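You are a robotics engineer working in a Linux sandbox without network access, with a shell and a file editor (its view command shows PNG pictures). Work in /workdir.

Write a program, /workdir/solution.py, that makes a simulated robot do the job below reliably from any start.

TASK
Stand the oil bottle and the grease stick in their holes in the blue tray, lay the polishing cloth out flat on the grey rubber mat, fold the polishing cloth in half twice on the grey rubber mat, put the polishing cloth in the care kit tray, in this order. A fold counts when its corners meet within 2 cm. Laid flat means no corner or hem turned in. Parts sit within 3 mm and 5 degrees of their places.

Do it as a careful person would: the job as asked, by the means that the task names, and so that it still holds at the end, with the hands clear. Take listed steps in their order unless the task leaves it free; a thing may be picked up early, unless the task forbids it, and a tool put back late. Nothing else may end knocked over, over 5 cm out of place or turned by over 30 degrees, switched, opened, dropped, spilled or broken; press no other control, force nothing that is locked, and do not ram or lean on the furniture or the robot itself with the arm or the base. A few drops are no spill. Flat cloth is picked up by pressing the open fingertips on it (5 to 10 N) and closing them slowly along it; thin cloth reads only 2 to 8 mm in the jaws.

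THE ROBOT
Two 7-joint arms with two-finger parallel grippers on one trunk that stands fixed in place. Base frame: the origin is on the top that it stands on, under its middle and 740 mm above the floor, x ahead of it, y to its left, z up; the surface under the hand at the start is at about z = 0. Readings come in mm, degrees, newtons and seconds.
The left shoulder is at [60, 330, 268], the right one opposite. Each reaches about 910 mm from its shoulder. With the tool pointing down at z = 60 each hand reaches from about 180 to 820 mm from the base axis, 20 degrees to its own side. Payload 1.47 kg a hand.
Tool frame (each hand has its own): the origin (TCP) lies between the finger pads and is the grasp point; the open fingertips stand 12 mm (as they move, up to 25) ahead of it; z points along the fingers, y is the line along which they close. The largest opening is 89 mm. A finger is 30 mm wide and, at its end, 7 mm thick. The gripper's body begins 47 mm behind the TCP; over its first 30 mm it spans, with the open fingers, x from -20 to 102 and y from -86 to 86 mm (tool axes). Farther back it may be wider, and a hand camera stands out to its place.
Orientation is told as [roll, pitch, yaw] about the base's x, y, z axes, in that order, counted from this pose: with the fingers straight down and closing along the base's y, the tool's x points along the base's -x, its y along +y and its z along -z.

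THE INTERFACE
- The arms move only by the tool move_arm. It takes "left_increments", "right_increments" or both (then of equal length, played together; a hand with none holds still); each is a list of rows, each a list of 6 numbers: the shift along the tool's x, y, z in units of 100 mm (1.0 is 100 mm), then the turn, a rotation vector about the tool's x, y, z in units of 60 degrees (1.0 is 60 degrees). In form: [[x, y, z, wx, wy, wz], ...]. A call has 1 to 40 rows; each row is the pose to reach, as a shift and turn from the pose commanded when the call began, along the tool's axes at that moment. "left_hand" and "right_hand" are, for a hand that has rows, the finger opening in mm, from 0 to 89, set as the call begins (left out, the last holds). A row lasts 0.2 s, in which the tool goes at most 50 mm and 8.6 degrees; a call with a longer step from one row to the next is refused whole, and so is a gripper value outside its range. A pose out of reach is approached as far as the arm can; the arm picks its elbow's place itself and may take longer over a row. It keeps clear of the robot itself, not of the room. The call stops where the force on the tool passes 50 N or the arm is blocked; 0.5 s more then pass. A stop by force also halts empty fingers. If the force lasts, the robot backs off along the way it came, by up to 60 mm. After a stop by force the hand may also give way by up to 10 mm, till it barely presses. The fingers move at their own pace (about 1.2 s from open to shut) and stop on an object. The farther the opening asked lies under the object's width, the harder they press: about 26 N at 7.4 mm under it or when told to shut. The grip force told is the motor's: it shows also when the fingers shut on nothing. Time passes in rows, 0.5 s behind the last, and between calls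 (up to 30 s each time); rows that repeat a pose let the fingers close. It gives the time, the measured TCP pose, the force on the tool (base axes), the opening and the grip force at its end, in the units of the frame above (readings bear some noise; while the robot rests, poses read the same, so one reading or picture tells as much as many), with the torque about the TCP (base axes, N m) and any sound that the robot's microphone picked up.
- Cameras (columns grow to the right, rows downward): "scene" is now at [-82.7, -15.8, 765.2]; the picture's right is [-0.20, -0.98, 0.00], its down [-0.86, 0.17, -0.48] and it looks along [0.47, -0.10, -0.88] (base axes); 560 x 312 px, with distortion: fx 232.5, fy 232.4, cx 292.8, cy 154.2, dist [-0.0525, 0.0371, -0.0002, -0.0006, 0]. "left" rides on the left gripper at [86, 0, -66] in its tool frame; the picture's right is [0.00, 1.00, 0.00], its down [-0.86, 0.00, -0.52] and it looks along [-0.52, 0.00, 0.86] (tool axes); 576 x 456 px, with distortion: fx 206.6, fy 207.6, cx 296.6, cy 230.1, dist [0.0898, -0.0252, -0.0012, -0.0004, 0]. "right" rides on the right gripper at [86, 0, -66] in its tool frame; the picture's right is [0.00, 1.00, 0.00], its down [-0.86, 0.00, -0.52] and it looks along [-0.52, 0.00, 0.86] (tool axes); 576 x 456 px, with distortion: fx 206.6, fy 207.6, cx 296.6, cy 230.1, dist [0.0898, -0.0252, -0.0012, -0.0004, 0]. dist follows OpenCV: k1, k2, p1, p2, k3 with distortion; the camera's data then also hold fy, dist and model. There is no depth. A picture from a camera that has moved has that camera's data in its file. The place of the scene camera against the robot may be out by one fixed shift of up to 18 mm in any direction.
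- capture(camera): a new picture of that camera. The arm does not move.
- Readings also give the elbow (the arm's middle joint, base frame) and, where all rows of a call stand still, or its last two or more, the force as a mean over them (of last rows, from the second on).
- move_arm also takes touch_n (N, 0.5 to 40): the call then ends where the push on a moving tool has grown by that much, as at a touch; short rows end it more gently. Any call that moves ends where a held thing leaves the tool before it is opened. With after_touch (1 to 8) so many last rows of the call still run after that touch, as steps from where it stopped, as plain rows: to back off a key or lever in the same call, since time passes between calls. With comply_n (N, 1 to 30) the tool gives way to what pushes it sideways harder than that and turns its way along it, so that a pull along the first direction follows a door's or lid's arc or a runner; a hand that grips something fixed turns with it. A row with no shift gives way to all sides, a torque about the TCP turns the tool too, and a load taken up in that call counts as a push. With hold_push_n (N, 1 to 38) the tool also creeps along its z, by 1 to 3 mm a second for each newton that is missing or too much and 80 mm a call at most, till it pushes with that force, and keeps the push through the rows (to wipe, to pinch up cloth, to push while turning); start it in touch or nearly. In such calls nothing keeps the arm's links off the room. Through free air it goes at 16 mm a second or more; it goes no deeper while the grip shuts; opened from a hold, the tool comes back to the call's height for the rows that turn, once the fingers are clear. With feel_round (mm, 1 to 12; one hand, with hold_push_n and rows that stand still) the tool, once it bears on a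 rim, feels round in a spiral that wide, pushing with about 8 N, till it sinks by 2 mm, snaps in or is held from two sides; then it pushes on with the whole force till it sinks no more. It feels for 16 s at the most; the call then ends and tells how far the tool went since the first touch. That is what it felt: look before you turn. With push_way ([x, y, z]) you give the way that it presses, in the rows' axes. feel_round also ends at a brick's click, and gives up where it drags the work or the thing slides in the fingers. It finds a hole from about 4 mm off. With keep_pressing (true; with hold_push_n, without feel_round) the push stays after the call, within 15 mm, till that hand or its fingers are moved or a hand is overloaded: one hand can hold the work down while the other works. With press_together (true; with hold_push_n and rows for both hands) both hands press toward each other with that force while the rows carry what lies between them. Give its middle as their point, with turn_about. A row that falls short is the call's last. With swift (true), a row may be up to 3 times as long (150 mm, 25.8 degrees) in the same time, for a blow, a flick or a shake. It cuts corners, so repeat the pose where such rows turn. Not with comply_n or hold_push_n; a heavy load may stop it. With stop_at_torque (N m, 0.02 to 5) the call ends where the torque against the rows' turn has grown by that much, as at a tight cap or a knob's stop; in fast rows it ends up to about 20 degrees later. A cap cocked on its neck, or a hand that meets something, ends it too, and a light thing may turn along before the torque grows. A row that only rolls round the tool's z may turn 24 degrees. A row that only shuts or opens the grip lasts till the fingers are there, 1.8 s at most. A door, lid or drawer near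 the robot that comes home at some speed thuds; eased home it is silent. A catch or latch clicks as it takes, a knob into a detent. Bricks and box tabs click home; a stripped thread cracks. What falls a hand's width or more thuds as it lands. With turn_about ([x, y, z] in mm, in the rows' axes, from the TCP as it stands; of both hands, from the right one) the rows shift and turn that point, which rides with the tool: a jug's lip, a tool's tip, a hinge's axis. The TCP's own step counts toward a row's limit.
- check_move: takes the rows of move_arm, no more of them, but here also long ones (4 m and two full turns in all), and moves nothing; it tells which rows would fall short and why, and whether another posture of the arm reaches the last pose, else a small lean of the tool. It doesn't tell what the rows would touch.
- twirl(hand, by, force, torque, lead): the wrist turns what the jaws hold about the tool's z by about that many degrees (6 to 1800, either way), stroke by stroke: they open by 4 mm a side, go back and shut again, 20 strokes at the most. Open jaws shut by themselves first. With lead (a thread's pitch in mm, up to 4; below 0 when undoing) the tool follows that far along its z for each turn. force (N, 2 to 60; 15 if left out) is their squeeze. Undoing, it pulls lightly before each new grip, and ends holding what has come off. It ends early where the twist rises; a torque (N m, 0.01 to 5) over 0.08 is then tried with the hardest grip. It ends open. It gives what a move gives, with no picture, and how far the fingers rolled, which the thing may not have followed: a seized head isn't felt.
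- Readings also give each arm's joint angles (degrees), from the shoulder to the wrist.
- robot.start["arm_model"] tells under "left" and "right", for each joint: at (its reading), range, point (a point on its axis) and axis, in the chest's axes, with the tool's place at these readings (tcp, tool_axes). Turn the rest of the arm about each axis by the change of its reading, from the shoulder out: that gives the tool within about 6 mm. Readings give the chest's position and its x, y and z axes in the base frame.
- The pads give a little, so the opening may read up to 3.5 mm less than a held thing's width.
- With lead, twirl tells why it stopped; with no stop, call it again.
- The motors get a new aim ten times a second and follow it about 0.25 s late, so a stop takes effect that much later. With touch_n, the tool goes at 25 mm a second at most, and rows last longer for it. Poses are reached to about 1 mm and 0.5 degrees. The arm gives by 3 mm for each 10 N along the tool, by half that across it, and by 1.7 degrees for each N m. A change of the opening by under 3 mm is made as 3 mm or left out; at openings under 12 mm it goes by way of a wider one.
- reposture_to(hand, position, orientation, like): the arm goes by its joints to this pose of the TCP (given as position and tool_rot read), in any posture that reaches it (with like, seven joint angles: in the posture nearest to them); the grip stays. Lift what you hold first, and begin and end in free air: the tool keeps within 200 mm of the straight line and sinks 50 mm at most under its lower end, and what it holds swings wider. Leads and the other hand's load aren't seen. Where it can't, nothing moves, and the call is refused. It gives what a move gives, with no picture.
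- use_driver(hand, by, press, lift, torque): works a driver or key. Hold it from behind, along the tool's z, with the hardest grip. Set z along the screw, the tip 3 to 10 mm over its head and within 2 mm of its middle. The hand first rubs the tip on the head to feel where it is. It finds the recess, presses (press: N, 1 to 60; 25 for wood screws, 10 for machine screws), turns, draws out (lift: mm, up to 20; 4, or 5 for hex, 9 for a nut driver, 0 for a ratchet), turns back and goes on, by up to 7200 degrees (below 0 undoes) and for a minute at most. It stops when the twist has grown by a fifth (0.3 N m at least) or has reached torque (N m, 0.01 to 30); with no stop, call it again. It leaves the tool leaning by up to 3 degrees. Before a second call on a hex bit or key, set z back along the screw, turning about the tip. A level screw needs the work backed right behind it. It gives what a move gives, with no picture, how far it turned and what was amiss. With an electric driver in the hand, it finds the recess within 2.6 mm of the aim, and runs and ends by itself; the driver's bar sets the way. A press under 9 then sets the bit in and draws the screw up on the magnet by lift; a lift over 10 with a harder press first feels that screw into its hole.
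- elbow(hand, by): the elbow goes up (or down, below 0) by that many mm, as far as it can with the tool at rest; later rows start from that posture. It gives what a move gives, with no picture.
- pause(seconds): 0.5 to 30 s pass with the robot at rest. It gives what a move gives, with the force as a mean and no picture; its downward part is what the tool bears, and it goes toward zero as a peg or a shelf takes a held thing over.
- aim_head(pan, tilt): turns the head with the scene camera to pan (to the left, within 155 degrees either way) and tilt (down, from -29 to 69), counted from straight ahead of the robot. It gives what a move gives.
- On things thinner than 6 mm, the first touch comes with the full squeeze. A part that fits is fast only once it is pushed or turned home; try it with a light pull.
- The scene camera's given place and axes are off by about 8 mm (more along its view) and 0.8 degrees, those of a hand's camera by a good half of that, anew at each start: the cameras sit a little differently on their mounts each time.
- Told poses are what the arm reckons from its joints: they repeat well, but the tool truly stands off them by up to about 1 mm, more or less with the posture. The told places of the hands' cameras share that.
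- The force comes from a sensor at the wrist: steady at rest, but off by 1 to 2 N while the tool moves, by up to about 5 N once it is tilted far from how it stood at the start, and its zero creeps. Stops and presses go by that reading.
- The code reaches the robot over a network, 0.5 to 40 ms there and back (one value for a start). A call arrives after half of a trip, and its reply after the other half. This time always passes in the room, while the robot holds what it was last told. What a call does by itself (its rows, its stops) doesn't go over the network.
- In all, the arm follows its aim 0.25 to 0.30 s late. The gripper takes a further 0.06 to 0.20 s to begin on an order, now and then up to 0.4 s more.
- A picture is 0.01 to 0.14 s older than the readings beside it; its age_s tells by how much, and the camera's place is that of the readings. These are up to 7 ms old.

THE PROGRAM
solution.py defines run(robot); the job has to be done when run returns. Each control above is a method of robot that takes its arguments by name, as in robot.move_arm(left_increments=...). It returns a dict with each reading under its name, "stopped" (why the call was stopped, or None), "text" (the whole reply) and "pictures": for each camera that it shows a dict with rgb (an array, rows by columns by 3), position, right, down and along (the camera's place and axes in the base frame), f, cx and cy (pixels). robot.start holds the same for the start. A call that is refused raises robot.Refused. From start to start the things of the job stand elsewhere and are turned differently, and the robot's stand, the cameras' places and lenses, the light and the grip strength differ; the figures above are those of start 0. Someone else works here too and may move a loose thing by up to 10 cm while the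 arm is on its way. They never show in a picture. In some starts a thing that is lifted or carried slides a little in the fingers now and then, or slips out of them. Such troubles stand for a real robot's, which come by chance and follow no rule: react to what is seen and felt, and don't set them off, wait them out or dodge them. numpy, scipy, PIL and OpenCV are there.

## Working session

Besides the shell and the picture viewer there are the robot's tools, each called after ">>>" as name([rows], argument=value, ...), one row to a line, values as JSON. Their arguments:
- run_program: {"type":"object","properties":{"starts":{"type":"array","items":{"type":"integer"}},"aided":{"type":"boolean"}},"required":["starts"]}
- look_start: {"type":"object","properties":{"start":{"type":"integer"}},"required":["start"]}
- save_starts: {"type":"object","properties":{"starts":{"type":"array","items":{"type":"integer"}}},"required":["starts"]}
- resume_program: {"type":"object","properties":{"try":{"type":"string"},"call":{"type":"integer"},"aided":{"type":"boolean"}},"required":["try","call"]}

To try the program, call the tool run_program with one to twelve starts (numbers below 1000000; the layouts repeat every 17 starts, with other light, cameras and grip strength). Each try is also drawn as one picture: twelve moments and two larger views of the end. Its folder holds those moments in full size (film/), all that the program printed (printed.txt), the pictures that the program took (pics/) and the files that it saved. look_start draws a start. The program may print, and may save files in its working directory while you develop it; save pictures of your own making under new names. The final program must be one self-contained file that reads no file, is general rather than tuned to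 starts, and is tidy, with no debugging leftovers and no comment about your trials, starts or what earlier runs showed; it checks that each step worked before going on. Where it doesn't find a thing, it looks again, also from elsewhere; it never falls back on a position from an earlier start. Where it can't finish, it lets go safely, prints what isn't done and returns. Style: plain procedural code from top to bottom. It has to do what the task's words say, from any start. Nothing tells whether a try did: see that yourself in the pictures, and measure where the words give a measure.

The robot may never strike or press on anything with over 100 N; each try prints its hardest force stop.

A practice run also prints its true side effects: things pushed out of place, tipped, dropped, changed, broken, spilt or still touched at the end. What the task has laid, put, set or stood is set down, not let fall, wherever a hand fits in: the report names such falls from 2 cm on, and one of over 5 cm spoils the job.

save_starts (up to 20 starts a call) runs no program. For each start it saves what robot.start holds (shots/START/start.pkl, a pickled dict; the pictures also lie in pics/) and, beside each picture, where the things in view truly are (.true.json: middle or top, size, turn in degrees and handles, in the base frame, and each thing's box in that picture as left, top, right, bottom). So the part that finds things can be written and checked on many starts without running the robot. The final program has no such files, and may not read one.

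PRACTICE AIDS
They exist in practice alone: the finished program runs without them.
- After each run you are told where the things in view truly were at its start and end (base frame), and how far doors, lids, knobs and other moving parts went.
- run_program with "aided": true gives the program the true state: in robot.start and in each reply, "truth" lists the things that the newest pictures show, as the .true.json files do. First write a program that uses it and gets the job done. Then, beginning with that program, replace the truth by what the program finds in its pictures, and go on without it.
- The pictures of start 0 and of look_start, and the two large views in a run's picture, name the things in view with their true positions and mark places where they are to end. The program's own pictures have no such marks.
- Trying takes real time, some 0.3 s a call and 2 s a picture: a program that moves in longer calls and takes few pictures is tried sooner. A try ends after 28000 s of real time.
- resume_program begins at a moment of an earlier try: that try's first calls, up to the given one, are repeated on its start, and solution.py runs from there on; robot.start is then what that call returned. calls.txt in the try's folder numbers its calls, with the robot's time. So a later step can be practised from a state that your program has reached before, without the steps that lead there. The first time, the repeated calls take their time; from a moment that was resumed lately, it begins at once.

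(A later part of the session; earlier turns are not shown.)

```bash
cd /workdir; cat src/p2_parts.py; cat dev/x2.py dev/hooks.py dev/trace.py dev/build.sh dev/load.py
```

```text
# ---------------------------------------------------------------- carrying the bottle and the stick

def things_around(name):
    """What a hand with this part has to keep clear of, as rows of x, y, height and radius."""
    things = [(*G["shoulder"][hand][:2], 400, 70) for hand in HANDS]
    for other, part in PARTS.items():
        if other in G["stowed"]:
            things.append((*G["stowed"][other], HOLE_FLOOR + part["height"], part["width"] / 2))
        elif other != name:
            quality, foot, _ = sightings(G["survey"], other)[0]
            things += [(*foot[:2], part["height"], part["width"] / 2)] if quality > 0.6 else []
    outline = cloth_outline(G["survey"], (350, 50), 550, 10, 3)
    return np.array(things + ([] if outline is None else [(*point, 35, 0) for point in outline[::15]]))


def crowding(points, things, room):
    """By how much each point comes nearer than room to the nearest thing."""
    return np.maximum(room + things[:, 3] - length(points[..., None, :2] - things[:, :2]), 0).max(-1)


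def holding_pose(hand, grasp, foot, axis=UP):
    """The hand's pose on a part. It pitches about the line along which the fingers close."""
    hold = foot + grasp["height"] * axis
    turned, pitch = (grasp["turned"], grasp["pitch"]) if axis[2] else (grasp["turned lying"], grasp["pitch"] - 90)
    R = tool(azimuth(hand, hold) + SIDE[hand] * turned) @ turn((0, pitch, 0))
    return hold - grasp["depth"] * R[:, 2], R


def plan_grasp(hand, name, foot, axis, goal, things):
    """The cost and the make of the best grasp that takes a part from where it is to stand at goal."""
    def cost(grasp):
        total = abs(grasp["pitch"]) / 2 + abs(grasp["turned"] - 150) / 30
        total += 5 * max(abs(grasp.get("turned lying", 180) - 180) - 165, 0)
        for p, R in (holding_pose(hand, grasp, foot, axis), holding_pose(hand, grasp, goal)):
            points = (p + GRIPPER @ R.T)[:, None]
            inside = np.minimum(things[:, 3] - length(points[..., :2] - things[:, :2]), things[:, 2] - points[..., 2])
            total += 5 * overreach(hand, p, R) + 2 * max(inside.max() + 22, 0)
        return total

    if axis[2]:
        grasps = [{"pitch": pitch, "turned": turned, "depth": 12,
                   "height": TRAY_Z + way(abs(pitch)) @ (TIP - 12, 15)}
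                  for pitch in range(-32, 33, 8) for turned in range(45, 316, 15)]
    else:
        grasps = [{"pitch": 75, "turned": 180, "depth": 31 - PARTS[name]["width"] / 2, "height": 43,
                   "turned lying": wrist_turn(hand, foot + 43 * axis, bearing(axis) + 180)}]
    best = min(grasps, key=cost)
    return cost(best), best


def plan_route(start, end, things):
    """Places every 20 mm or so of a way over the table, straight or with one bend, that has room to spare."""
    bends = grid((start + end) / 2, 210, 30).reshape(-1, 1, 2)
    count = int(length(end - start) / 50) + 4
    steps = np.arange(1, count + 1)[:, None] / count
    routes = np.concatenate([start + steps * (bends - start), bends + steps * (end - bends)], 1)
    table = (colour(G["survey"], "green", at(routes, 0)) > 0.5) | (ground_height(routes) > 0)
    cost = length(bends[:, 0] - start) + length(bends[:, 0] - end)
    tight = crowding(routes, things, 55)
    return routes[np.argmin(cost * (1 + (~table).mean(1)) + 20 * tight.max(1) + 20 * tight.mean(1))]


def take_part(hand, name, foot, axis, goal, things):
    """Look at a part from just above it until it stays put, then grip it. Gives the grasp and where it was."""
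    part = PARTS[name]
    for _ in range(4):
        grasp = plan_grasp(hand, name, foot, axis, goal, things)[1]
        p, R = holding_pose(hand, grasp, foot, axis)
        travel({hand: (p + HOVER * UP, R)}, grip=part["width"] + 24)
        quality, seen_foot, seen_axis = sightings(capture(hand), name, foot[:2], 150)[0]
        if quality < 0.8:
            raise RuntimeError("the %s is no longer where it was" % name)
        settled = length(seen_foot - foot) < 12 and length(seen_axis - axis) < 0.12
        foot, axis = seen_foot, seen_axis
        if settled:
            break
    else:
        raise RuntimeError("the %s was not seen twice in one place" % name)
    p, R = holding_pose(hand, grasp, foot, axis)
    move({hand: [(p + HOVER * UP, R)]})
    if move({hand: [(p, R)]}, step=5, touch_n=5) and pose_of(hand)[0][2] > p[2] + 4:
        raise RuntimeError("the fingers touched something beside the %s" % name)
    stay([hand], grip=part["width"] - 9)
    G["holding"][hand] = part["width"] - 6
    check_hold()
    return grasp, foot, axis


def carry(hand, grasp, axis, places, height):
    move({hand: [holding_pose(hand, grasp, at(place, height), axis) for place in places]}, step=25)


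def set_down(hand, name, grasp, foot):
    if not move({hand: [holding_pose(hand, grasp, foot - 8 * UP)]}, step=4, touch_n=3):
        raise RuntimeError("the %s did not come to stand" % name)
    open_and_rise(hand, name)


def open_and_rise(hand, name):
    release([hand], PARTS[name]["width"] + 20)
    move({hand: [shifted(hand, HOVER * UP)]}, step=30)


def relay_part(name, foot, axis, things):
    """Stand a part on the mat, where the left hand can take it."""
    spots = grid(G["mat"][0], 160, 40).reshape(-1, 2)
    spot = at(min(spots[beyond_mat(spots) < -60], key=lambda spot: (
        sum(strain(hand, at(spot, 30)) for hand in HANDS) + crowding(spot, things, 120)
        + length(spot - foot[:2]) / 10 + max(length(spot - G["shoulder"]["left"][:2]) - 560, 0))), MAT_Z)
    hand = min(HANDS, key=lambda hand: plan_grasp(hand, name, foot, axis, spot, things)[0] - SIDE[hand] * foot[1] / 10)
    grasp, foot, axis = take_part(hand, name, foot, axis, spot, things)
    route = [foot[:2], *plan_route(foot[:2], spot[:2], things)]
    over_tray = G["tray"] and beyond_tray(route).min() < 40
    carry(hand, grasp, axis, route, OVER_TRAY + 12 if over_tray else max(foot[2], MAT_Z) + LOW)
    if not axis[2]:
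        move({hand: [shifted(hand, 30 * UP), holding_pose(hand, grasp, spot + 18 * UP)]})
    set_down(hand, name, grasp, spot)
    return spot


def held_offset(name, grasp, picture):
    """Where the part in the left hand is seen, against where the grasp would have it."""
    p, R = pose_of("left")
    foot = p + grasp["depth"] * R[:, 2] - grasp["height"] * UP
    quality, seen = fit_upright(picture, name, foot)
    if quality < 0.8 or length(seen - foot[:2]) > 6:
        raise RuntimeError("the %s has slid in the fingers" % name)
    return seen - foot[:2]


def seat_part(name, grasp):
    """With the part held beside its hole: look at both, and lower the one into the other."""
    picture = capture("left")
    contrast, hole = fit_hole(picture, hole_of(name), PARTS[name]["hole"], 12)
    if contrast < 0.4:
        raise RuntimeError("the hole for the %s was not seen" % name)
    p, R = holding_pose("left", grasp, at(hole - held_offset(name, grasp, picture), HOLE_FLOOR))
    move({"left": [(p + (OVER_TRAY - HOLE_FLOOR) * UP, R)]}, step=20, rest=1)
    move({"left": [(p - 5 * UP, R)]}, step=3, touch_n=4)
    for feel in ({}, {"feel_round": 6}):
        if pose_of("left")[0][2] > p[2] + 6:
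            stay(["left"], 8, hold_push_n=10, push_way=(R.T @ -UP).tolist(), **feel)
    check_hold()
    if pose_of("left")[0][2] > p[2] + 10:
        raise RuntimeError("the %s did not go into its hole" % name)


def insert_part(name, foot, things):
    grasp, foot, _ = take_part("left", name, foot, UP, at(hole_of(name), HOLE_FLOOR), things)
    beside = hole_of(name) + 50 * way(azimuth("left", hole_of(name)) + grasp["turned"])
    route = np.r_[[foot[:2]], plan_route(foot[:2], beside, things)]
    gate = max(np.argmax(np.r_[beyond_tray(route[:-1]), 0] < 45) - 1, 0)
    carry("left", grasp, UP, route[:gate + 1], foot[2] + LOW)
    try:
        carry("left", grasp, UP, route[[gate]], OVER_TRAY)
        held_offset(name, grasp, capture("left"))
        carry("left", grasp, UP, route[gate:], OVER_TRAY)
        seat_part(name, grasp)
    except RuntimeError:
        check_hold()
        here = pose_of("left")[0][:2]
        if length(here - route[gate]) > 20:
            move({"left": [(at(here, OVER_TRAY + 70), pose_of("left")[1])]}, step=15)
            carry("left", grasp, UP, route[gate:length(route - here).argmin() + 1][::-1], OVER_TRAY + 12)
        set_down("left", name, grasp, at(route[gate], 0))
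        raise
    open_and_rise("left", name)


def stands_in_hole(name, picture):
    quality, seen = fit_upright(picture, name, at(hole_of(name), HOLE_FLOOR), STRIP_Z - HOLE_FLOOR)
    on_top = fit_upright(picture, name, at(seen + 15 * unit(picture["place"][:2] - seen), STRIP_Z))[0]
    return quality > max(on_top, 0.7) and length(seen - hole_of(name)) < 12


def stow_part(name):
    if G["tray"]:
        find_tray()
    if not (G["tray"] and stands_in_hole(name, G["tray picture"])):
        foot, axis = find_part(name)
        things = things_around(name)
        if not axis[2] or foot[1] < -150 or strain("left", foot + 30 * UP) > 20:
            foot = relay_part(name, foot, axis, things)
        find_tray()
        insert_part(name, foot, things)
        if not stands_in_hole(name, capture("left")):
            raise RuntimeError("the %s is not seen standing in its hole" % name)
    G["stowed"][name] = hole_of(name)


def begin(robot):
    cameras = HANDS + ("scene",)
    G.update({"robot": robot, "reading": robot.start, "holding": {}, "stowed": {}, "tray": None, "hole end": None,
              "mount": {c: np.zeros(6) for c in cameras}, "gain": {c: np.ones(3) for c in cameras},
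              "shoulder": {h: np.add(robot.start["chest position"], robot.start["arm_model"][h]["point"][1]) for h in HANDS}})

def run(robot):
    begin(robot)
    find_mat()
    for name in PARTS:
        for attempt in range(5):
            try:
                stow_part(name); break
            except RuntimeError as e:
                print("@ trouble", name, e, G["reading"]["t"]); let_go()
    print("@", G["reading"]["t"])

# ================= dev hooks (not part of the final program) =================
import pickle, time, inspect, sys, traceback
np.set_printoptions(precision=1, suppress=True, linewidth=220, legacy="1.25")
_print, _log = print, open("log.txt", "w")
def print(*a, **k):
    _print(*a, file=_log, flush=True, **k)
    if a and str(a[0]).startswith(("END", "CRASH", "@")): _print(*[str(x)[-600:] for x in a])
D = {"n": 0, "T": time.time(), "truth": {}}
_SKIP = {"play", "move", "stay", "_w", "_move_arm", "_capture", "capture", "travel_together", "<module>", "run", "<lambda>", "<genexpr>", "<listcomp>"}
def _who(k=3):
    f, out = sys._getframe(1), []
    while f and len(out) < k:
        if f.f_code.co_name not in _SKIP and f.f_globals is globals(): out.append(f.f_code.co_name)
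        f = f.f_back
    return out
def _note(r):
    for t in r.get("truth") or []: D["truth"][t["name"] + ("" if "centre" in t or t["name"] != "care kit tray" else " bay")] = t
def _cloth():
    t = D["truth"].get("polishing cloth")
    return "" if not t else "C %s top %d open %.2f" % (str(np.array(t["own_corners"]).astype(int).tolist()).replace(" ", ""), t["top_z"], t["lies_open"])
def _parts():
    return " ".join("%s %s t%s" % (n[0], np.array(D["truth"][n]["centre"]).astype(int), D["truth"][n].get("tilt")) for n in ("rail oil bottle", "grease stick") if n in D["truth"])
def _fmt(v):
    if isinstance(v, dict): return "{" + ", ".join("%s: %s" % (k, _fmt(x)) for k, x in v.items()) + "}" if "rgb" not in v and "outline" not in v else "<>"
    if isinstance(v, (list, tuple)): return "(" + ", ".join(_fmt(x) for x in v[:10]) + ")"
    if isinstance(v, np.ndarray): return str(v) if v.size <= 8 else "<%s>" % (v.shape,)
    if isinstance(v, (float, np.floating)): return "%.2f" % v
    return str(v)
class _Robot:
    def __init__(s, r): s.r = r; s.start = r.start; s.Refused = r.Refused; _note(r.start)
    def __getattr__(s, k): return getattr(s.r, k)
    def move_arm(s, **kw):
        r = s.r.move_arm(**kw); _note(r)
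        line = "  %.1f %s" % (r["t"], "<".join(_who(2)))
        for h in HANDS:
            if h + "_increments" in kw:
                line += " | %s %s %s F%s g%.1f/%.0f" % (h[0], np.array(r[h + "_position"]), np.array(r[h + "_tool_rot"]).round().astype(int), np.array(r[h + "_contact_force"]).round().astype(int), r[h + "_finger_gap"], r[h + "_grasp_force"])
        who = _who(9)
        print(line, (r["stopped"] or "")[:90], _parts() if any("part" in w for w in who) else _cloth() if "travel" not in who else "")
        if "short" in r["text"] or "could not" in r["text"]: print("     TEXT", [l for l in r["text"].split("\n") if "short" in l or "could not" in l], r["left_joint angles"], r["right_joint angles"])
        return r
    def capture(s, camera):
        r = s.r.capture(camera=camera); _note(r); D["n"] += 1
        name = "v%03d_%s_%s" % (D["n"], camera[0], "-".join(w for w in _who(4) if w not in ("look_down", "search_pictures"))[:30])
        keep = {k: v for k, v in G.items() if k not in ("robot", "reading")}
        pickle.dump(dict(pic=r["pictures"][camera], cam=camera, truth=r.get("truth"), all=dict(D["truth"]), G=keep, reading={k: v for k, v in G["reading"].items() if k not in ("pictures", "arm_model")}), open(name + ".pkl", "wb"))
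        print("  PIC", name)
        return r
def _trace(*names):
    for name in names:
        if name not in globals(): continue
        def make(f, name):
            def _w(*a, **k):
                T = time.process_time()
                try: out = f(*a, **k)
                except RuntimeError as e:
                    print("!!", name, "raised", e); raise
                print(">>", name, _fmt(a), "->", _fmt(out), "(cpu %.1f, real %.0f)" % (time.process_time() - T, time.time() - D["T"]))
                return out
            return _w
        globals()[name] = make(globals()[name], name)
_run = run
def run(robot):
    try: _run(_Robot(robot))
    except Exception: print("CRASH", traceback.format_exc())
    print("END", _cloth(), _parts(), "real %.0f" % (time.time() - D["T"]))
_trace(*open_trace)

open_trace = "rough_mat fit_mat find_mat fit_tray find_tray tell_holes held_offset find_part plan_grasp take_part relay_part seat_part stands_in_hole insert_part stow_part corner_near pinch flat_report fold_report plan_lay plan_pinch stretch fold flatten unfold stow_cloth".split()
#!/bin/bash
# build.sh [extra.py]  -> dev solution with hooks
cd /workdir
cat src/p[0-9]*.py dev/trace.py ${1:+dev/$1} dev/hooks.py > solution.py
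python3 -m py_compile solution.py && wc -l solution.py
import pickle, json, glob, time, sys, os
for _f in sorted(glob.glob('/workdir/src/p[0-9]*.py')): exec(open(_f).read())
np.set_printoptions(precision=2, suppress=True, linewidth=200)
def fresh():
    G.update(mount={c: np.zeros(6) for c in ("left","right","scene")}, gain={c: np.ones(3) for c in ("left","right","scene")},
      shoulder={"left": np.array([60,330,268.]), "right": np.array([60,-330,268.])}, stowed={}, holding={})
fresh()
def shot(i):
    s=pickle.load(open('/workdir/shots/%d/start.pkl'%i,'rb'))
    t={}
    for c in ('left','right','scene'):
        for x in json.load(open('/workdir/shots/%d/pics/000_%s.true.json'%(i,c)))['things'][::-1]: t[x['name']]=x
    return s,t
```

```bash
cd /workdir; cat dev/base0.py dev/vis0.py
```

```text
import pickle, time
import numpy as np
import cv2
from scipy.spatial.transform import Rotation as Rot

DOWN = np.diag([-1.0, 1.0, -1.0])
S = {}

def rot_of(rpy):
    return Rot.from_euler("xyz", rpy, degrees=True).as_matrix() @ DOWN

def rpy_of(R):
    return Rot.from_matrix(R @ DOWN).as_euler("xyz", degrees=True)

def tool(yaw, pitch=0.0, roll=0.0):
    return rot_of([roll, pitch, yaw])

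def measured(h):
    r = S["last"]
    return np.array(r[h + "_position"], float), rot_of(r[h + "_tool_rot"])

def begin(robot):
    S["robot"] = robot
    S["last"] = robot.start
    S["cmd"] = {h: measured(h) for h in ("left", "right")}
    S["n"] = 0

def note(r):
    S["last"] = r
    return r

def split(h, p, R):
    z = R[:, 2]
    ax = np.cross([0, 0, -1.0], z)
    n = np.linalg.norm(ax)
    lean = ax / n * np.arctan2(n, -z[2]) if n > 1e-9 else np.zeros(3)
    F = Rot.from_rotvec(lean).as_matrix().T @ R
    yaw = np.degrees(np.arctan2(-F[1, 0], -F[0, 0]))
    sg = 1 if h == "left" else -1
    az = azim(h, p)
    return az + sg * ((sg * (yaw - az)) % 360), lean

def sample(h, p0, R0, way, step, turn, n0=1):
    out = []
    for p1, R1 in way:
        p1 = np.array(p1, float)
        (y0, l0), (y1, l1) = split(h, p0, R0), split(h, p1, R1)
        a = np.hypot(y1 - y0, np.degrees(np.linalg.norm(l1 - l0))) * 1.05
        n = max(n0, int(np.ceil(max(np.linalg.norm(p1 - p0) / step, a / turn))))
        for i in range(1, n + 1):
            t = i / n
            out.append((p0 + (p1 - p0) * t, Rot.from_rotvec(l0 + (l1 - l0) * t).as_matrix() @ tool(y0 + (y1 - y0) * t)))
        p0, R0 = p1, R1
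    return out

def play(paths, grip=None, **kw):
    n = max(len(v) for v in paths.values())
    paths = {h: v + [v[-1]] * (n - len(v)) for h, v in paths.items()}
    k = 0
    while k < n:
        args = dict(kw)
        for h, v in paths.items():
            p0, R0 = S["cmd"][h]
            args[h + "_increments"] = [[float(a) for a in np.r_[R0.T @ (p - p0) / 100, np.degrees(Rot.from_matrix(R0.T @ R).as_rotvec()) / 60]] for p, R in v[k:k + 40]]
            if grip and h in grip and k == 0:
                args[h + "_hand"] = float(grip[h])
        r = note(S["robot"].move_arm(**args))
        for h, v in paths.items():
            want = v[min(k + 40, n) - 1]
            m = measured(h)
            if not r["stopped"] and "hold_push_n" not in kw and np.linalg.norm(m[0] - want[0]) > 8: print("SHORT", h, m[0], want[0], r["text"][r["text"].find(h + " hand"):][:250])
            if r["stopped"] or "hold_push_n" in kw or np.linalg.norm(m[0] - want[0]) > 8:
                S["cmd"][h] = m
            else:
                S["cmd"][h] = want
        if r["stopped"]:
            if "left the tool" in r["stopped"] and "hold_push_n" not in kw:
                print("   (", r["stopped"], ")", r["left_finger_gap"], r["right_finger_gap"])
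                row = int(r["stopped"].split("row ")[1].split()[0])
                k = min(k + row, n) - 1
                paths = {h: v[:k] + [((S["cmd"][h][0] + v[k][0]) / 2, S["cmd"][h][1] @ Rot.from_rotvec(Rot.from_matrix(S["cmd"][h][1].T @ v[k][1]).as_rotvec() / 2).as_matrix())] + v[k:] for h, v in paths.items()}
                n += 1
                continue
            break
        k += 40
    return r

def go(h, *way, step=45, turn=8, grip=None, hold=0, **kw):
    p0, R0 = S["cmd"][h]
    way = [w if isinstance(w, tuple) else (w, None) for w in way]
    full = []
    R = R0
    for p, Rn in way:
        R = R if Rn is None else Rn
        full.append((p, R))
    path = sample(h, p0, R0, full, step, turn)
    path += [path[-1]] * hold
    return play({h: path}, grip=None if grip is None else {h: grip}, **kw)

def go2(wl, wr, step=45, turn=8, grip=None, hold=0, **kw):
    cur = dict(S["cmd"])
    paths = {"left": [], "right": []}
    for a, b in zip(wl, wr):
        tg = {}
        n = 1
        for h, w in (("left", a), ("right", b)):
            w = w if isinstance(w, tuple) else (w, cur[h][1])
            tg[h] = (np.array(w[0], float), w[1])
            n = max(n, len(sample(h, *cur[h], [tg[h]], step, turn)))
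        for h in tg:
            paths[h] += sample(h, *cur[h], [tg[h]], step, turn, n)
            cur[h] = tg[h]
    for h in paths:
        paths[h] += [paths[h][-1]] * hold
    return play(paths, grip=grip, **kw)

def fingers(h, gap, rows=1, **kw):
    return play({h: [S["cmd"][h]] * rows}, grip={h: gap}, **kw)

def snap(cam, name=None):
    r = S["robot"].capture(camera=cam)
    pic = r["pictures"][cam]
    S["n"] += 1
    d = {k: v for k, v in r.items() if k != "pictures"}
    d.update({k: v for k, v in S["last"].items() if k not in d and k != "pictures"})
    d["pic"] = pic; d["cam"] = cam
    pickle.dump(d, open("v%03d_%s.pkl" % (S["n"], name or cam), "wb"))
    S["truth"] = r.get("truth")
    return pic

def show(tag=""):
    r = S["last"]
    print(tag, "t", r.get("t"), "stopped", r["stopped"])
    for h in ("left", "right"):
        print("   ", h, r.get(h + "_position"), r.get(h + "_tool_rot"), "F", r.get(h + "_contact_force"), "gap", r.get(h + "_finger_gap"), r.get(h + "_grasp_force"), r.get(h + "_joint angles"))

def true(name):
    for t in S["truth"]:
        if t["name"] == name:
            return t

def cl(tag=""):
    for t in S["last"].get("truth") or []:
        if t["name"] == "polishing cloth":
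            print(tag, "t=%.1f" % S["last"]["t"], "corners", np.array(t["own_corners"]).astype(int).tolist(), "top", t["top_z"], "open", t["lies_open"])
            return np.array(t["own_corners"])

def sh(h, tag=""):
    r = S["last"]
    print(tag, h, "t", r.get("t"), r.get(h + "_position"), r.get(h + "_tool_rot"), "F", r.get(h + "_contact_force"), "gap", r.get(h + "_finger_gap"), r.get(h + "_grasp_force"), (r["stopped"] or "")[:70])

SHO = {"left": np.array([60, 330.0]), "right": np.array([60, -330.0])}
def azim(h, p):
    d = np.array(p[:2]) - SHO[h]
    return np.degrees(np.arctan2(d[1], d[0]))

def pick_yaw(h, p, yaw, period=180):
    sg = 1 if h == "left" else -1
    cur = rpy_of(S["cmd"][h][1])[2]
    az = azim(h, p)
    c = [yaw + k * period for k in range(-4, 5) if 20 < sg * (yaw + k * period - az) < 340]
    return min(c, key=lambda y: abs(sg * (y - az) - 90))

def pinch(h, p, yaw, gap=40, z0=3, push=7):
    go(h, ([p[0], p[1], 70], tool(yaw)), grip=gap)
    go(h, [p[0], p[1], z0 + 34])
    go(h, [p[0], p[1], z0 + 15], step=5, touch_n=3); sh(h, "touch")
    fingers(h, 0, rows=2, hold_push_n=push); sh(h, "closed")

def tc():
    for t in S["last"].get("truth") or []:
        if t["name"] == "polishing cloth":
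            S["top"] = t["top_z"]; S["open"] = t["lies_open"]
            return np.array(t["own_corners"])

def project(pic, P):
    d = np.asarray(P, float) - pic["position"]
    z = np.maximum(d @ pic["along"], 1e-3)
    x, y = d @ pic["right"] / z, d @ pic["down"] / z
    k1, k2, p1, p2, k3 = pic["dist"]
    r2 = x * x + y * y
    far = r2 > 3.4
    r2 = np.minimum(r2, 3.4)
    g = 1 + r2 * (k1 + r2 * (k2 + r2 * k3))
    u = pic["f"] * (x * g + 2 * p1 * x * y + p2 * (r2 + 2 * x * x)) + pic["cx"]
    v = pic["fy"] * (y * g + p1 * (r2 + 2 * y * y) + 2 * p2 * x * y) + pic["cy"]
    return np.stack([np.where(far, -1e4, u), np.where(far, -1e4, v)], -1)

def topview(pic, mid, half, z=4.0, res=1.0, img=None):
    n = int(2 * half / res)
    a = (np.arange(n) - (n - 1) / 2) * res
    X, Y = np.meshgrid(mid[0] + a, mid[1] + a, indexing="ij")
    uv = project(pic, np.stack([X, Y, np.full_like(X, z)], -1)).astype(np.float32)
    src = pic["rgb"] if img is None else img
    top = cv2.remap(src, uv[..., 0], uv[..., 1], cv2.INTER_LINEAR)
    return top, np.array([mid[0] + a[0], mid[1] + a[0]])

def yellow(rgb):
    c = rgb.astype(np.float32)
    r, g, b = c[..., 0], c[..., 1], c[..., 2]
    return np.where(g > 0.6 * r, (r - b) / (r + g + b + 30), 0).astype(np.float32)

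def outline(pic, mid, half=330, z=4.0):
    y, org = topview(pic, mid, half, z, img=yellow(pic["rgb"]))
    m = (cv2.GaussianBlur(y, (0, 0), 0.8) > 0.16).astype(np.uint8)
    cs, _ = cv2.findContours(m, cv2.RETR_EXTERNAL, cv2.CHAIN_APPROX_NONE)
    c = max(cs, key=cv2.contourArea)[:, 0, ::-1] + org
    s = np.r_[0, np.cumsum(np.linalg.norm(np.diff(np.vstack([c, c[:1]]), axis=0), axis=1))]
    t = np.arange(0, s[-1], 1.0)
    return np.stack([np.interp(t, s, np.r_[c[:, i], c[0, i]]) for i in (0, 1)], 1)

def tip_near(c, p, reach=25, leg=40):
    n = len(c)
    a, b = np.roll(c, 20, 0) - c, np.roll(c, -20, 0) - c
    cosv = (a * b).sum(1) / np.linalg.norm(a, axis=1) / np.linalg.norm(b, axis=1)
    cosv[np.linalg.norm(c - p[:2], axis=1) > reach] = -2
    i = int(np.argmax(cosv))
    ds = []
    for sg in (1, -1):
        q = c[(i + sg * np.arange(6, leg)) % n]
        d = np.linalg.svd(q - q.mean(0))[2][0]
        ds.append((q.mean(0), d * np.sign(d @ (q[-1] - q[0]))))
    (m1, d1), (m2, d2) = ds
    t = np.linalg.solve(np.c_[d1, -d2], m2 - m1)
    return m1 + t[0] * d1, d1, d2

def ang(d): return np.degrees(np.arctan2(d[1], d[0]))
def unit(d): return np.array(d, float) / np.linalg.norm(d)
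def dirv(a): return np.array([np.cos(np.radians(a)), np.sin(np.radians(a))])
def yaw_now(h): return rpy_of(S["cmd"][h][1])[2]
def pos(h): return S["cmd"][h][0].copy()

def look_at(h, p, height=380, yaw=None, name=None):
    if yaw is None: yaw = azim(h, p) + (30 if h == "left" else -30)
    R = tool(yaw, 22)
    cam = np.array([p[0], p[1], height]) - 0.05 * height * np.r_[dirv(yaw), 0]
    go(h, (cam - R @ np.array([86, 0, -66.0]), R))
    return snap(h, name)

def pinch2(pl, yl, pr, yr, gap=40, push=7, z0=3):
    go2([(np.r_[pl, 90], tool(yl))], [(np.r_[pr, 90], tool(yr))], grip={"left": gap, "right": gap})
    go2([np.r_[pl, z0 + 34]], [np.r_[pr, z0 + 34]])
    go2([np.r_[pl, z0 + 15]], [np.r_[pr, z0 + 15]], step=5, touch_n=3); sh("left", "touch"); sh("right", "touch")
    play({h: [S["cmd"][h]] * 2 for h in ("left", "right")}, hold_push_n=push)
    play({h: [S["cmd"][h]] * 2 for h in ("left", "right")}, grip={"left": 0, "right": 0}, hold_push_n=push); sh("left", "closed"); sh("right", "closed")

def look_at(h, p, height=380, yaw=None, name=None):
    if yaw is None: yaw = azim(h, p) + (30 if h == "left" else -30)
    R = tool(yaw, 8)
    cam = np.array([p[0], p[1], height]) - 0.15 * height * np.r_[dirv(yaw), 0]
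    go(h, (cam - R @ np.array([86, 0, -66.0]), R))
    return snap(h, name)

def st(c, o, v, u):
    c = tc()
    return np.round(np.c_[(c[:, :2] - o) @ v, (c[:, :2] - o) @ u, c[:, 2]]).astype(int).tolist()

def pat2(pl, pr, z0=3):
    go2([np.r_[pos("left")[:2], z0 + 70]], [np.r_[pos("right")[:2], z0 + 70]])
    go2([np.r_[pl, z0 + 70]], [np.r_[pr, z0 + 70]], grip={"left": 0, "right": 0}, hold=3)
    go2([np.r_[pl, z0 + 50]], [np.r_[pr, z0 + 50]])
    go2([np.r_[pl, z0 + 20]], [np.r_[pr, z0 + 20]], step=5, touch_n=5); sh("left", "pat"); sh("right", "pat")
    go2([np.r_[pl, z0 + 80]], [np.r_[pr, z0 + 80]])

def dists(c):
    return [int(round(np.linalg.norm(c[i] - c[j]))) for i in range(4) for j in range(i)]

def tipz(gap): return np.interp(gap, [0, 25, 40, 55, 70, 89], [24.6, 25.3, 24.4, 22.1, 18.8, 12.3])

def press1(h, p, R, gap, push, z0=3):
    go(h, (np.r_[p, 100], R), grip=gap, hold=2)
    go(h, np.r_[p, z0 + tipz(gap) + 20], np.r_[p, z0 + tipz(gap) + 7], step=30)
    play({h: [S["cmd"][h]] * 5}, hold_push_n=push); sh(h, "pressed")
    play({h: [S["cmd"][h]] * 2}, grip={h: 0}, hold_push_n=push); sh(h, "closed")

def pat(h, p, z0=3, R=None, first=True):
    if first: go(h, np.r_[pos(h)[:2], z0 + 75])
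    go(h, (np.r_[p, z0 + 75], R), grip=0, hold=3 if first else 0)
    go(h, np.r_[p, z0 + 50], np.r_[p, z0 + 34], step=25)
    play({h: [S["cmd"][h]] * 4}, hold_push_n=6); sh(h, "pat")
    go(h, np.r_[p, z0 + 75])

def press2(pl, Rl, pr, Rr, gap, push, z0=3):
    tip = np.interp(gap, [0, 25, 40, 55, 70, 89], [24.6, 25.3, 24.4, 22.1, 18.8, 12.3])
    go2([(np.r_[pl, 100], Rl)], [(np.r_[pr, 100], Rr)], grip={"left": gap, "right": gap}, hold=2); sh("left", "over"); sh("right", "over")
    go2([np.r_[pl, z0 + tip + 20], np.r_[pl, z0 + tip + 7]], [np.r_[pr, z0 + tip + 20], np.r_[pr, z0 + tip + 7]], step=30)
    play({h: [S["cmd"][h]] * 5 for h in ("left", "right")}, hold_push_n=push); sh("left", "pressed"); sh("right", "pressed")
    play({h: [S["cmd"][h]] * 2 for h in ("left", "right")}, grip={"left": 0, "right": 0}, hold_push_n=push); sh("left", "closed"); sh("right", "closed")


def tilted(yaw, d, a):
    return Rot.from_rotvec(np.radians(a) * np.array([d[1], -d[0], 0])).as_matrix() @ tool(yaw)

def plough(h, hem, d, yaw, depth, clear, push, steps=3, z0=3, tilt=0, cb=None):
    """hem: point on hem, d: inward unit; inner finger face `depth` inside"""
    gap = depth + clear
    R = tilted(yaw, d, tilt)
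    p = hem + d * (depth - gap / 2)
    go(h, (np.r_[p, 100], R), grip=gap, hold=2)
    go(h, np.r_[p, z0 + tipz(gap) + 20], np.r_[p, z0 + tipz(gap) + 8], step=30)
    play({h: [S["cmd"][h]] * 5}, hold_push_n=push); sh(h, "pressed")
    for g in list(np.linspace(gap, 14, steps)[1:]) + [0]:
        q = hem + d * (depth - max(g, 4) / 2)
        p0 = pos(h)
        r = play({h: [(np.r_[(q + p0[:2]) / 2, p0[2]], R), (np.r_[q, p0[2]], R)]}, grip={h: g}, hold_push_n=push); sh(h, "g%d" % g)
        if cb: cb(g)
    return q

def tip_pose(p, R): return np.array(p, float) - 25 * R[:, 2], R

def spread(h, p, d, yaw, gap=50, z0=6, push=6, tilt=0):
    """press shut fingers at p, open them so that the outer one sweeps along d"""
    R = tilted(yaw, d, tilt)
    go(h, np.r_[pos(h)[:2], z0 + 85])
    go(h, (np.r_[p, z0 + 85], R), grip=0, hold=3)
    go(h, np.r_[p, z0 + 50], np.r_[p, z0 + 32], step=25)
    play({h: [S["cmd"][h]] * 4}, hold_push_n=push); sh(h, "pressed")
    z = pos(h)[2]
    play({h: [(np.r_[p + d * gap / 2 * k, z], R) for k in (0.3, 0.7, 1, 1)]}, grip={h: gap}, hold_push_n=push); sh(h, "spread")
    go(h, np.r_[p + d * gap / 2, z0 + 85])

def plough2(h, hem, d, yaw, depth, clear, push, stack=2.6, gaps=(52, 38, 25, 14), stay=1.0, z0=3, cb=None):
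    gap = depth + clear
    def pose(g, z):
        a = np.degrees(np.arctan(stack / (max(g, 10) + 7)))
        R = tilted(yaw, d, a)
        tip = hem + d * (depth - gap / 2 + stay * (gap - max(g, 4)) / 2)
        return np.r_[tip - 25 * R[:2, 2], z], R
    go(h, pose(gap, 100), grip=gap, hold=2)
    go(h, pose(gap, z0 + tipz(gap) + 20), pose(gap, z0 + tipz(gap) + 8), step=30)
    def rep(tag, r):
        F = np.array(r[h + "_contact_force"]); tq = np.array(r[h + "_torque"])
        Fz = F[2]; Fd = F[:2] @ d
        lever = (1000 * (tq[:2] @ [d[1], -d[0]]) - 25 * Fd) / Fz
        print("   %s z %.1f Fz %.1f Fd %.1f lever(inward+) %.0f gap %.1f grip %.1f t %.1f" % (tag, r[h + "_position"][2], Fz, Fd, lever, r[h + "_finger_gap"], r[h + "_grasp_force"], r["t"]))
    rep("pressed", play({h: [S["cmd"][h]] * 5}, hold_push_n=push))
    g0 = gap
    for g in [x for x in gaps if x < gap - 5] + [0]:
        z = pos(h)[2]
        rep("g%d" % g, play({h: [pose((g + g0) / 2, z), pose(g, z)]}, grip={h: g}, hold_push_n=push))
        g0 = g
        if cb: cb(g)
    return pose(0, 0)[0][:2]

def ploughN(spec, depth, clear, push, stack=2.6, gaps=(52, 38, 25, 14), stay=1.0, z0=3, cb=None):
    """spec: {hand: (hem, d, yaw)}"""
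    gap = depth + clear
    def pose(h, g, z):
        hem, d, yaw = spec[h]
        a = np.degrees(np.arctan(stack / (max(g, 12) + 7)))
        R = tilted(yaw, d, a)
        tip = hem + d * (depth - gap / 2 + stay * (gap - max(g, 4)) / 2)
        return np.r_[tip - 25 * R[:2, 2], z], R
    def mv(zs, **kw):
        if len(spec) == 2: go2(*[[pose(h, gap, z) for z in zs] for h in ("left", "right")], **kw)
        else:
            h = list(spec)[0]
            if "grip" in kw: kw["grip"] = gap
            go(h, *[pose(h, gap, z) for z in zs], **kw)
    mv([100], grip={h: gap for h in spec}, hold=2)
    mv([z0 + tipz(gap) + 20, z0 + tipz(gap) + 8], step=30)
    def rep(tag, r):
        for h in spec:
            d = spec[h][1]
            F = np.array(r[h + "_contact_force"]); tq = np.array(r[h + "_torque"])
            Fz = F[2]; Fd = F[:2] @ d
            lever = (1000 * (tq[:2] @ [d[1], -d[0]]) - 25 * Fd) / (Fz + 1e-3)
            print("   %s %s z %.1f Fz %.1f Fd %.1f lever %.0f gap %.1f grip %.1f t %.1f" % (tag, h, r[h + "_position"][2], Fz, Fd, lever, r[h + "_finger_gap"], r[h + "_grasp_force"], r["t"]), end="")
        print()
    rep("pressed", play({h: [S["cmd"][h]] * 5 for h in spec}, hold_push_n=push))
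    g0 = gap
    for g in [x for x in gaps if x < gap - 5] + [0]:
        rep("g%d" % g, play({h: [pose(h, (g + g0) / 2, pos(h)[2]), pose(h, g, pos(h)[2])] for h in spec}, grip={h: g for h in spec}, hold_push_n=push))
        g0 = g
        if cb: cb(g)
    return {h: spec[h][0] + spec[h][1] * (depth - gap / 2 + stay * (gap - 4) / 2) for h in spec}
```

```bash
cd /workdir; for f in e5 e6 e8 e21 e22; do echo "### $f"; cat dev/$f.py; done; ls runs | tail -30 | tr '\n' ' '
```

```text
### e5
def run(robot):
    begin(robot)
    T=time.time()
    c = cl("start")
    N, L = c[0][:2], c[3][:2]
    u = unit(L - N); v = np.array([u[1], -u[0]])
    def log(tag): print(tag, st(None, N, v, u), S['top'], S['open'])
    gap, ins, lat = 46, 18, 14
    pl, pr = L + v * ins - u * lat, N + v * ins + u * lat
    yl, yr = ang(u), ang(u) - 180
    go2([(np.r_[pl, 200], tool(yl))], [(np.r_[pr - [0, 100], 250], tool(yr + 90))])
    pinch2(pl, yl, pr, yr, gap); log("pinched")
    def at(s, z): return np.r_[pl + v * (s - ins), z + 28], np.r_[pr + v * (s - ins), z + 28]
    def path(*w, **kw):
        w = [at(*x) for x in w]
        go2([x[0] for x in w], [x[1] for x in w], **kw)
    path((80, 160), (120, 315), (40, 315), step=40, hold=2); log("hang"); sh("left"); sh("right")
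    path((40, 295), (100, 262), (245, 130), step=30, hold=1); log("half")
    snap("left", "half"); snap("right", "half"); snap("scene", "half")
    c = tc(); se = ((c[1][:2] + c[2][:2]) / 2 - N) @ v
    path((se + 120, 110), (se + 60, 60), (se + 24, 16), step=30, hold=1); log("down"); sh("left"); sh("right")
    snap("left", "down")
    go2([pos("left")], [pos("right")], grip={"left": 60, "right": 60}, hold=4); log("open")
    snap("left", "open")
    go2([pos("left") + [0, 0, 60], pos("left") + [-100, 200, 250]], [pos("right") + [0, 0, 60], pos("right") + [0, -150, 250]]); log("up")
    look_at("left", [480, 0], 330, name="laid"); log("laid")
    print("real", time.time()-T)
### e6
def run(robot):
    begin(robot)
    T=time.time()
    trials = [
     ("left", "edge", 30, 8, 16, 7, 12), ("right", "edge", 40, 10, 16, 7, 12),
     ("left", "edge", 40, 20, 16, 7, 12), ("right", "edge", 50, 15, 10, 7, 20),
     ("left", "diag", 40, 15, 0, 7, 20), ("right", "diag", 30, 15, 0, 7, 12),
     ("left", "diag", 50, 15, 0, 7, 12), ("right", "diag", 40, 25, 0, 7, 20),
     ("left", "cross", 40, 28, 0, 7, 12), ("right", "cross", 40, 20, 0, 7, 20),
     ("left", "edge", 40, 10, 5, 10, 20), ("right", "edge", 40, 15, 28, 10, 20),
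    ]
    go("right", ([280, -200, 200], tool(-100)))
    for h, kind, gap, ins, lat, push, rel in trials:
        c = tc()
        k = 3 if h == "left" else 0
        u = unit(c[3][:2] - c[0][:2]); v = np.array([u[1], -u[0]])
        w = -u if h == "left" else u
        o = c[k][:2].copy()
        if kind == "edge": p = o + v * ins + w * lat; yaw = ang(u)
        elif kind == "diag": p = o + unit(v + w) * ins; yaw = ang(v + w) + 90
        else: p = o + unit(v + w) * ins; yaw = ang(v + w)
        yaw = pick_yaw(h, p, yaw)
        def rel_c():
            c = tc()[k]; return [int(round(x)) for x in ((c[:2] - o) @ v, (c[:2] - o) @ w, c[2])]
        go(h, (np.r_[p, 90], tool(yaw)), np.r_[p, 37], grip=gap)
        go(h, np.r_[p, 15], step=5, touch_n=3)
        t0 = S["last"]["t"]
        r = play({h: [S["cmd"][h]] * 2}, hold_push_n=push); f0 = r[h + "_contact_force"]; z0 = r[h + "_position"][2]; t1 = r["t"]
        r = fingers(h, 0, rows=2, hold_push_n=push); f1 = r[h + "_contact_force"]; t2 = r["t"]
        g = r[h + "_finger_gap"]; a = rel_c()
        out = "%s %s gap %d ins %d lat %d push %d rel %d | z %.1f F %.1f %.1f dt %.1f %.1f gap %.1f closed %s" % (h, kind, gap, ins, lat, push, rel, z0, f0[2], f1[2], t1 - t0, t2 - t1, g, a)
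        if g > 1:
            go(h, np.r_[p, 28 + 45], step=25); b = rel_c()
            go(h, np.r_[p, 28 + rel], step=25)
            fingers(h, 45, rows=3); d = rel_c()
            out += " lifted %s opened %s" % (b, d)
        else:
            go(h, np.r_[p, 40])
        go(h, np.r_[p, 100], np.r_[p + ([0, 80] if h == "left" else [0, -120]), 160])
        print(out, "end", rel_c(), "top", S["top"])
    print("real", time.time()-T)
### e8
def run(robot):
    begin(robot)
    T=time.time()
    c = cl("start")
    N, L = c[0][:2], c[3][:2]
    u = unit(L - N); v = np.array([u[1], -u[0]])
    def log(tag): print(tag, st(None, N, v, u), S['top'], S['open'])
    go("right", ([450, -200, 150], tool(-90)))
    go2([(np.r_[c[2][:2] - [12, 0], 100], tool(90))], [(np.r_[c[1][:2], 100], tool(-180))])
    pat2(c[2][:2] - [12, 0], c[1][:2]); log("patted")
    gap, ins = 44, 18
    pl, pr = L + unit(v - u) * ins, N + unit(v + u) * ins
    yl = pick_yaw("left", pl, ang(v - u) + 90); yr = pick_yaw("right", pr, ang(v + u) + 90)
    if yl < 90: yl += 180
    go2([(np.r_[pl, 150], tool(yl))], [(np.r_[pr, 150], tool(yr))])
    pinch2(pl, yl, pr, yr, gap); log("pinched")
    def at(s, z, w=0): return np.r_[L + v * s - u * (16 - w), z + 28], np.r_[N + v * s + u * (16 - w), z + 28]
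    def path(*w, **kw):
        w = [at(*x) for x in w]
        go2([x[0] for x in w], [x[1] for x in w], **kw)
    path((80, 160), (120, 325), (70, 325), step=40, hold=2); log("hang"); sh("left"); sh("right")
    path((70, 310), (120, 275), (270, 135), step=30, hold=1); log("half")
    snap("left", "half"); snap("right", "half")
    c = tc(); se = ((c[1][:2] + c[2][:2]) / 2 - N) @ v
    path((se + 120, 115), (se + 60, 65), (se + 14, 22), (se + 16, 12), step=30, hold=1); log("down"); sh("left"); sh("right")
    go2([pos("left")], [pos("right")], grip={"left": 50, "right": 50}, hold=3); log("open")
    a, b = pos("left"), pos("right")
    go2([a + [0, 0, 40]], [b + [0, 0, 40]]); log("up")
    snap("left", "open"); snap("right", "open")
    pat2(a[:2], b[:2], 6); log("patted")
    snap("left", "pat"); snap("right", "pat")
    go2([(pos("left") + [-100, 200, 200], tool(90))], [pos("right") + [0, -150, 200]]); log("up")
    look_at("left", [480, 0], 330, name="laid"); log("laid")
    print("real", time.time()-T)
### e21
def run(robot):
    begin(robot)
    T = time.time()
    c = cl("start")
    u = unit(c[3][:2] + c[2][:2] - c[0][:2] - c[1][:2]); v = np.array([u[1], -u[0]])
    K = c[:2, :2].mean(0)
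    def log(tag): print(tag, st(None, K, v, u), S['top'], S['open'])
    log("start")
    al = ALPHA; ca, sa = np.cos(np.radians(al)), np.sin(np.radians(al))
    yl, yr = -45 - al, 135 + al
    spec = {"left": (K + v * 0, u * ca + v * sa, yl), "right": (K + v * 163 - u * 3, u * ca - v * sa, yr)}
    go2([([380, 120, 200], tool(90))], [([480, -220, 200], tool(yr))])
    go("left", ([330, 20, 200], tool(yl)))
    q = ploughN(spec, DEPTH, 12, 10, 2.8); log("pinched"); snap("left", "pinched"); snap("right", "pinched")
    W = np.linalg.norm(q["left"] - q["right"]); m = (q["left"] + q["right"]) / 2; b0 = ang(q["left"] - q["right"]) - 90
    print('W', W, b0); W -= 2
    def at(m, z, b):
        return (np.r_[m + dirv(b + 90) * W / 2, z + 28], tool(b - b0 + yl)), (np.r_[m - dirv(b + 90) * W / 2, z + 28], tool(b - b0 + yr))
    def path(*w, **kw):
        w = [at(*x) for x in w]
        go2([x[0] for x in w], [x[1] for x in w], **kw)
    path((m + u * 40, 110, b0), (m + u * 110, 315, b0 - 10), step=40); log("lift"); sh("left"); sh("right")
    X = np.array([1.0, 0]); E = np.array([400, 4.0])
    def log(tag): print(tag, st(None, E, np.array([0, 1.0]), X), S['top'], S['open'])
    path((E + X * 10, 315, 0), step=30, hold=3); log("hang"); snap("scene", "hang"); snap("left", "hang")
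    path((E + X * 10, 295, 0), (E + X * 70, 255, 0), (E + X * 230, 115, 0), step=30, hold=1); log("half"); sh("left"); sh("right")
    snap("left", "half"); snap("right", "half")
    c = tc(); kb = c[2:, :2].mean(0)
    F = kb + X * (DEPTH - 10) * ca - np.array([0, W / 2 + (DEPTH - 10) * sa])
    path((F + X * 105, 100, 0), (F + X * 45, 58, 0), (F - X * 3, 22, 0), (F, 13, 0), step=30, hold=1); log("down"); sh("left"); sh("right")
    snap("left", "down")
    go2([pos("left")], [pos("right")], grip={"left": 50, "right": 50}, hold=3); log("open")
    a, b = pos("left"), pos("right")
    go2([a + [0, 0, 60]], [b + [0, 0, 60]]); log("up")
    snap("left", "open"); snap("right", "open")
    go2([pos("left")], [pos("right")], grip={"left": 0, "right": 0}, hold=3)
    go2([np.r_[a[:2] - X * 10, 60], np.r_[a[:2] - X * 10, 38]], [np.r_[b[:2] - X * 10, 60], np.r_[b[:2] - X * 10, 38]], step=20)
    play({h: [S["cmd"][h]] * 5 for h in ("left", "right")}, hold_push_n=6); sh("left"); sh("right"); log("patted")
    go2([pos("left") + [0, 0, 60]], [pos("right") + [0, 0, 60]]); snap("left", "pat"); snap("right", "pat")
    go2([pos("left") + [0, 0, 150]], [pos("right") + [-30, -250, 200]]); log("up"); snap("left", "laid")
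    print("real", time.time()-T)
DEPTH = 45
ALPHA = 25
### e22
def run(robot):
    begin(robot)
    T = time.time()
    c = cl("start")
    K = c[:, :2].mean(0)
    d = unit([1, -1]); n = np.array([-d[1], d[0]])
    def log(tag): print(tag, st(None, K, d, n), S['top'], S['open'])
    log("start")
    h = "left"
    go("right", [350, -380, 300])
    go(h, ([430, 60, 180], tool(45)))
    q = ploughN({h: (K, d, 45)}, DEPTH, 12, PUSH, STACK)[h]; log("pinched"); snap(h, "pinched")
    go(h, (np.r_[q + d * 10, 80], tool(45)), step=25, hold=1); log("low"); sh(h); snap(h, "low")
    go(h, np.r_[q + d * 50, 180], np.r_[q + d * 70, 290], step=40, hold=1); log("hang"); sh(h); snap("scene", "hang"); snap(h, "hang")
    B = np.array([767, 223.0]); Y = np.array([0, 1.0]); X = np.array([1.0, 0])
    def log(tag): print(tag, st(None, B, X, Y), S['top'], S['open'])
    def at(s, z, a):
        R = tilted(180, X, a)
        return np.r_[B + Y * s, z] - 25 * R[:, 2], R
    go(h, at(0, 270, 22), at(100, 270, 22), step=35, hold=3); log("over"); sh(h); snap("scene", "over"); snap(h, "over")
    go(h, at(110, 215, 20), at(70, 175, 20), at(-10, 95, 18), at(-60, 45, 16), at(-80, 20, 15), step=20, hold=2); log("down"); sh(h); snap(h, "down")
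    go(h, pos(h), grip=50, hold=3); log("open")
    a = pos(h)
    go(h, a + [0, 0, 70]); log("up")
    snap(h, "open")
    go(h, pos(h), grip=0, hold=3)
    go(h, a + [0, -12, 20], a + [0, -12, 0], step=20)
    play({h: [S["cmd"][h]] * 5}, hold_push_n=6); sh(h); log("patted")
    go(h, a + [0, 0, 70]); log("up")
    go(h, ([640, 200, 260], tool(45))); snap(h, "end"); snap("scene", "end")
    print("real", time.time()-T)
DEPTH, PUSH, STACK = 48, 12, 4.6
029_start0 030_start0 031_start0 032_start0 033_start0 034_start0 036_start0 036_start1 036_start12 036_start15 036_start27 036_start3 037_start1 037_start12 037_start27 037_start3 038_start1 038_start12 038_start27 038_start3 038_start5 038_start8 039_start2 039_start27 039_start4 039_start5 039_start6 039_start7 039_start8 039_start9 
```

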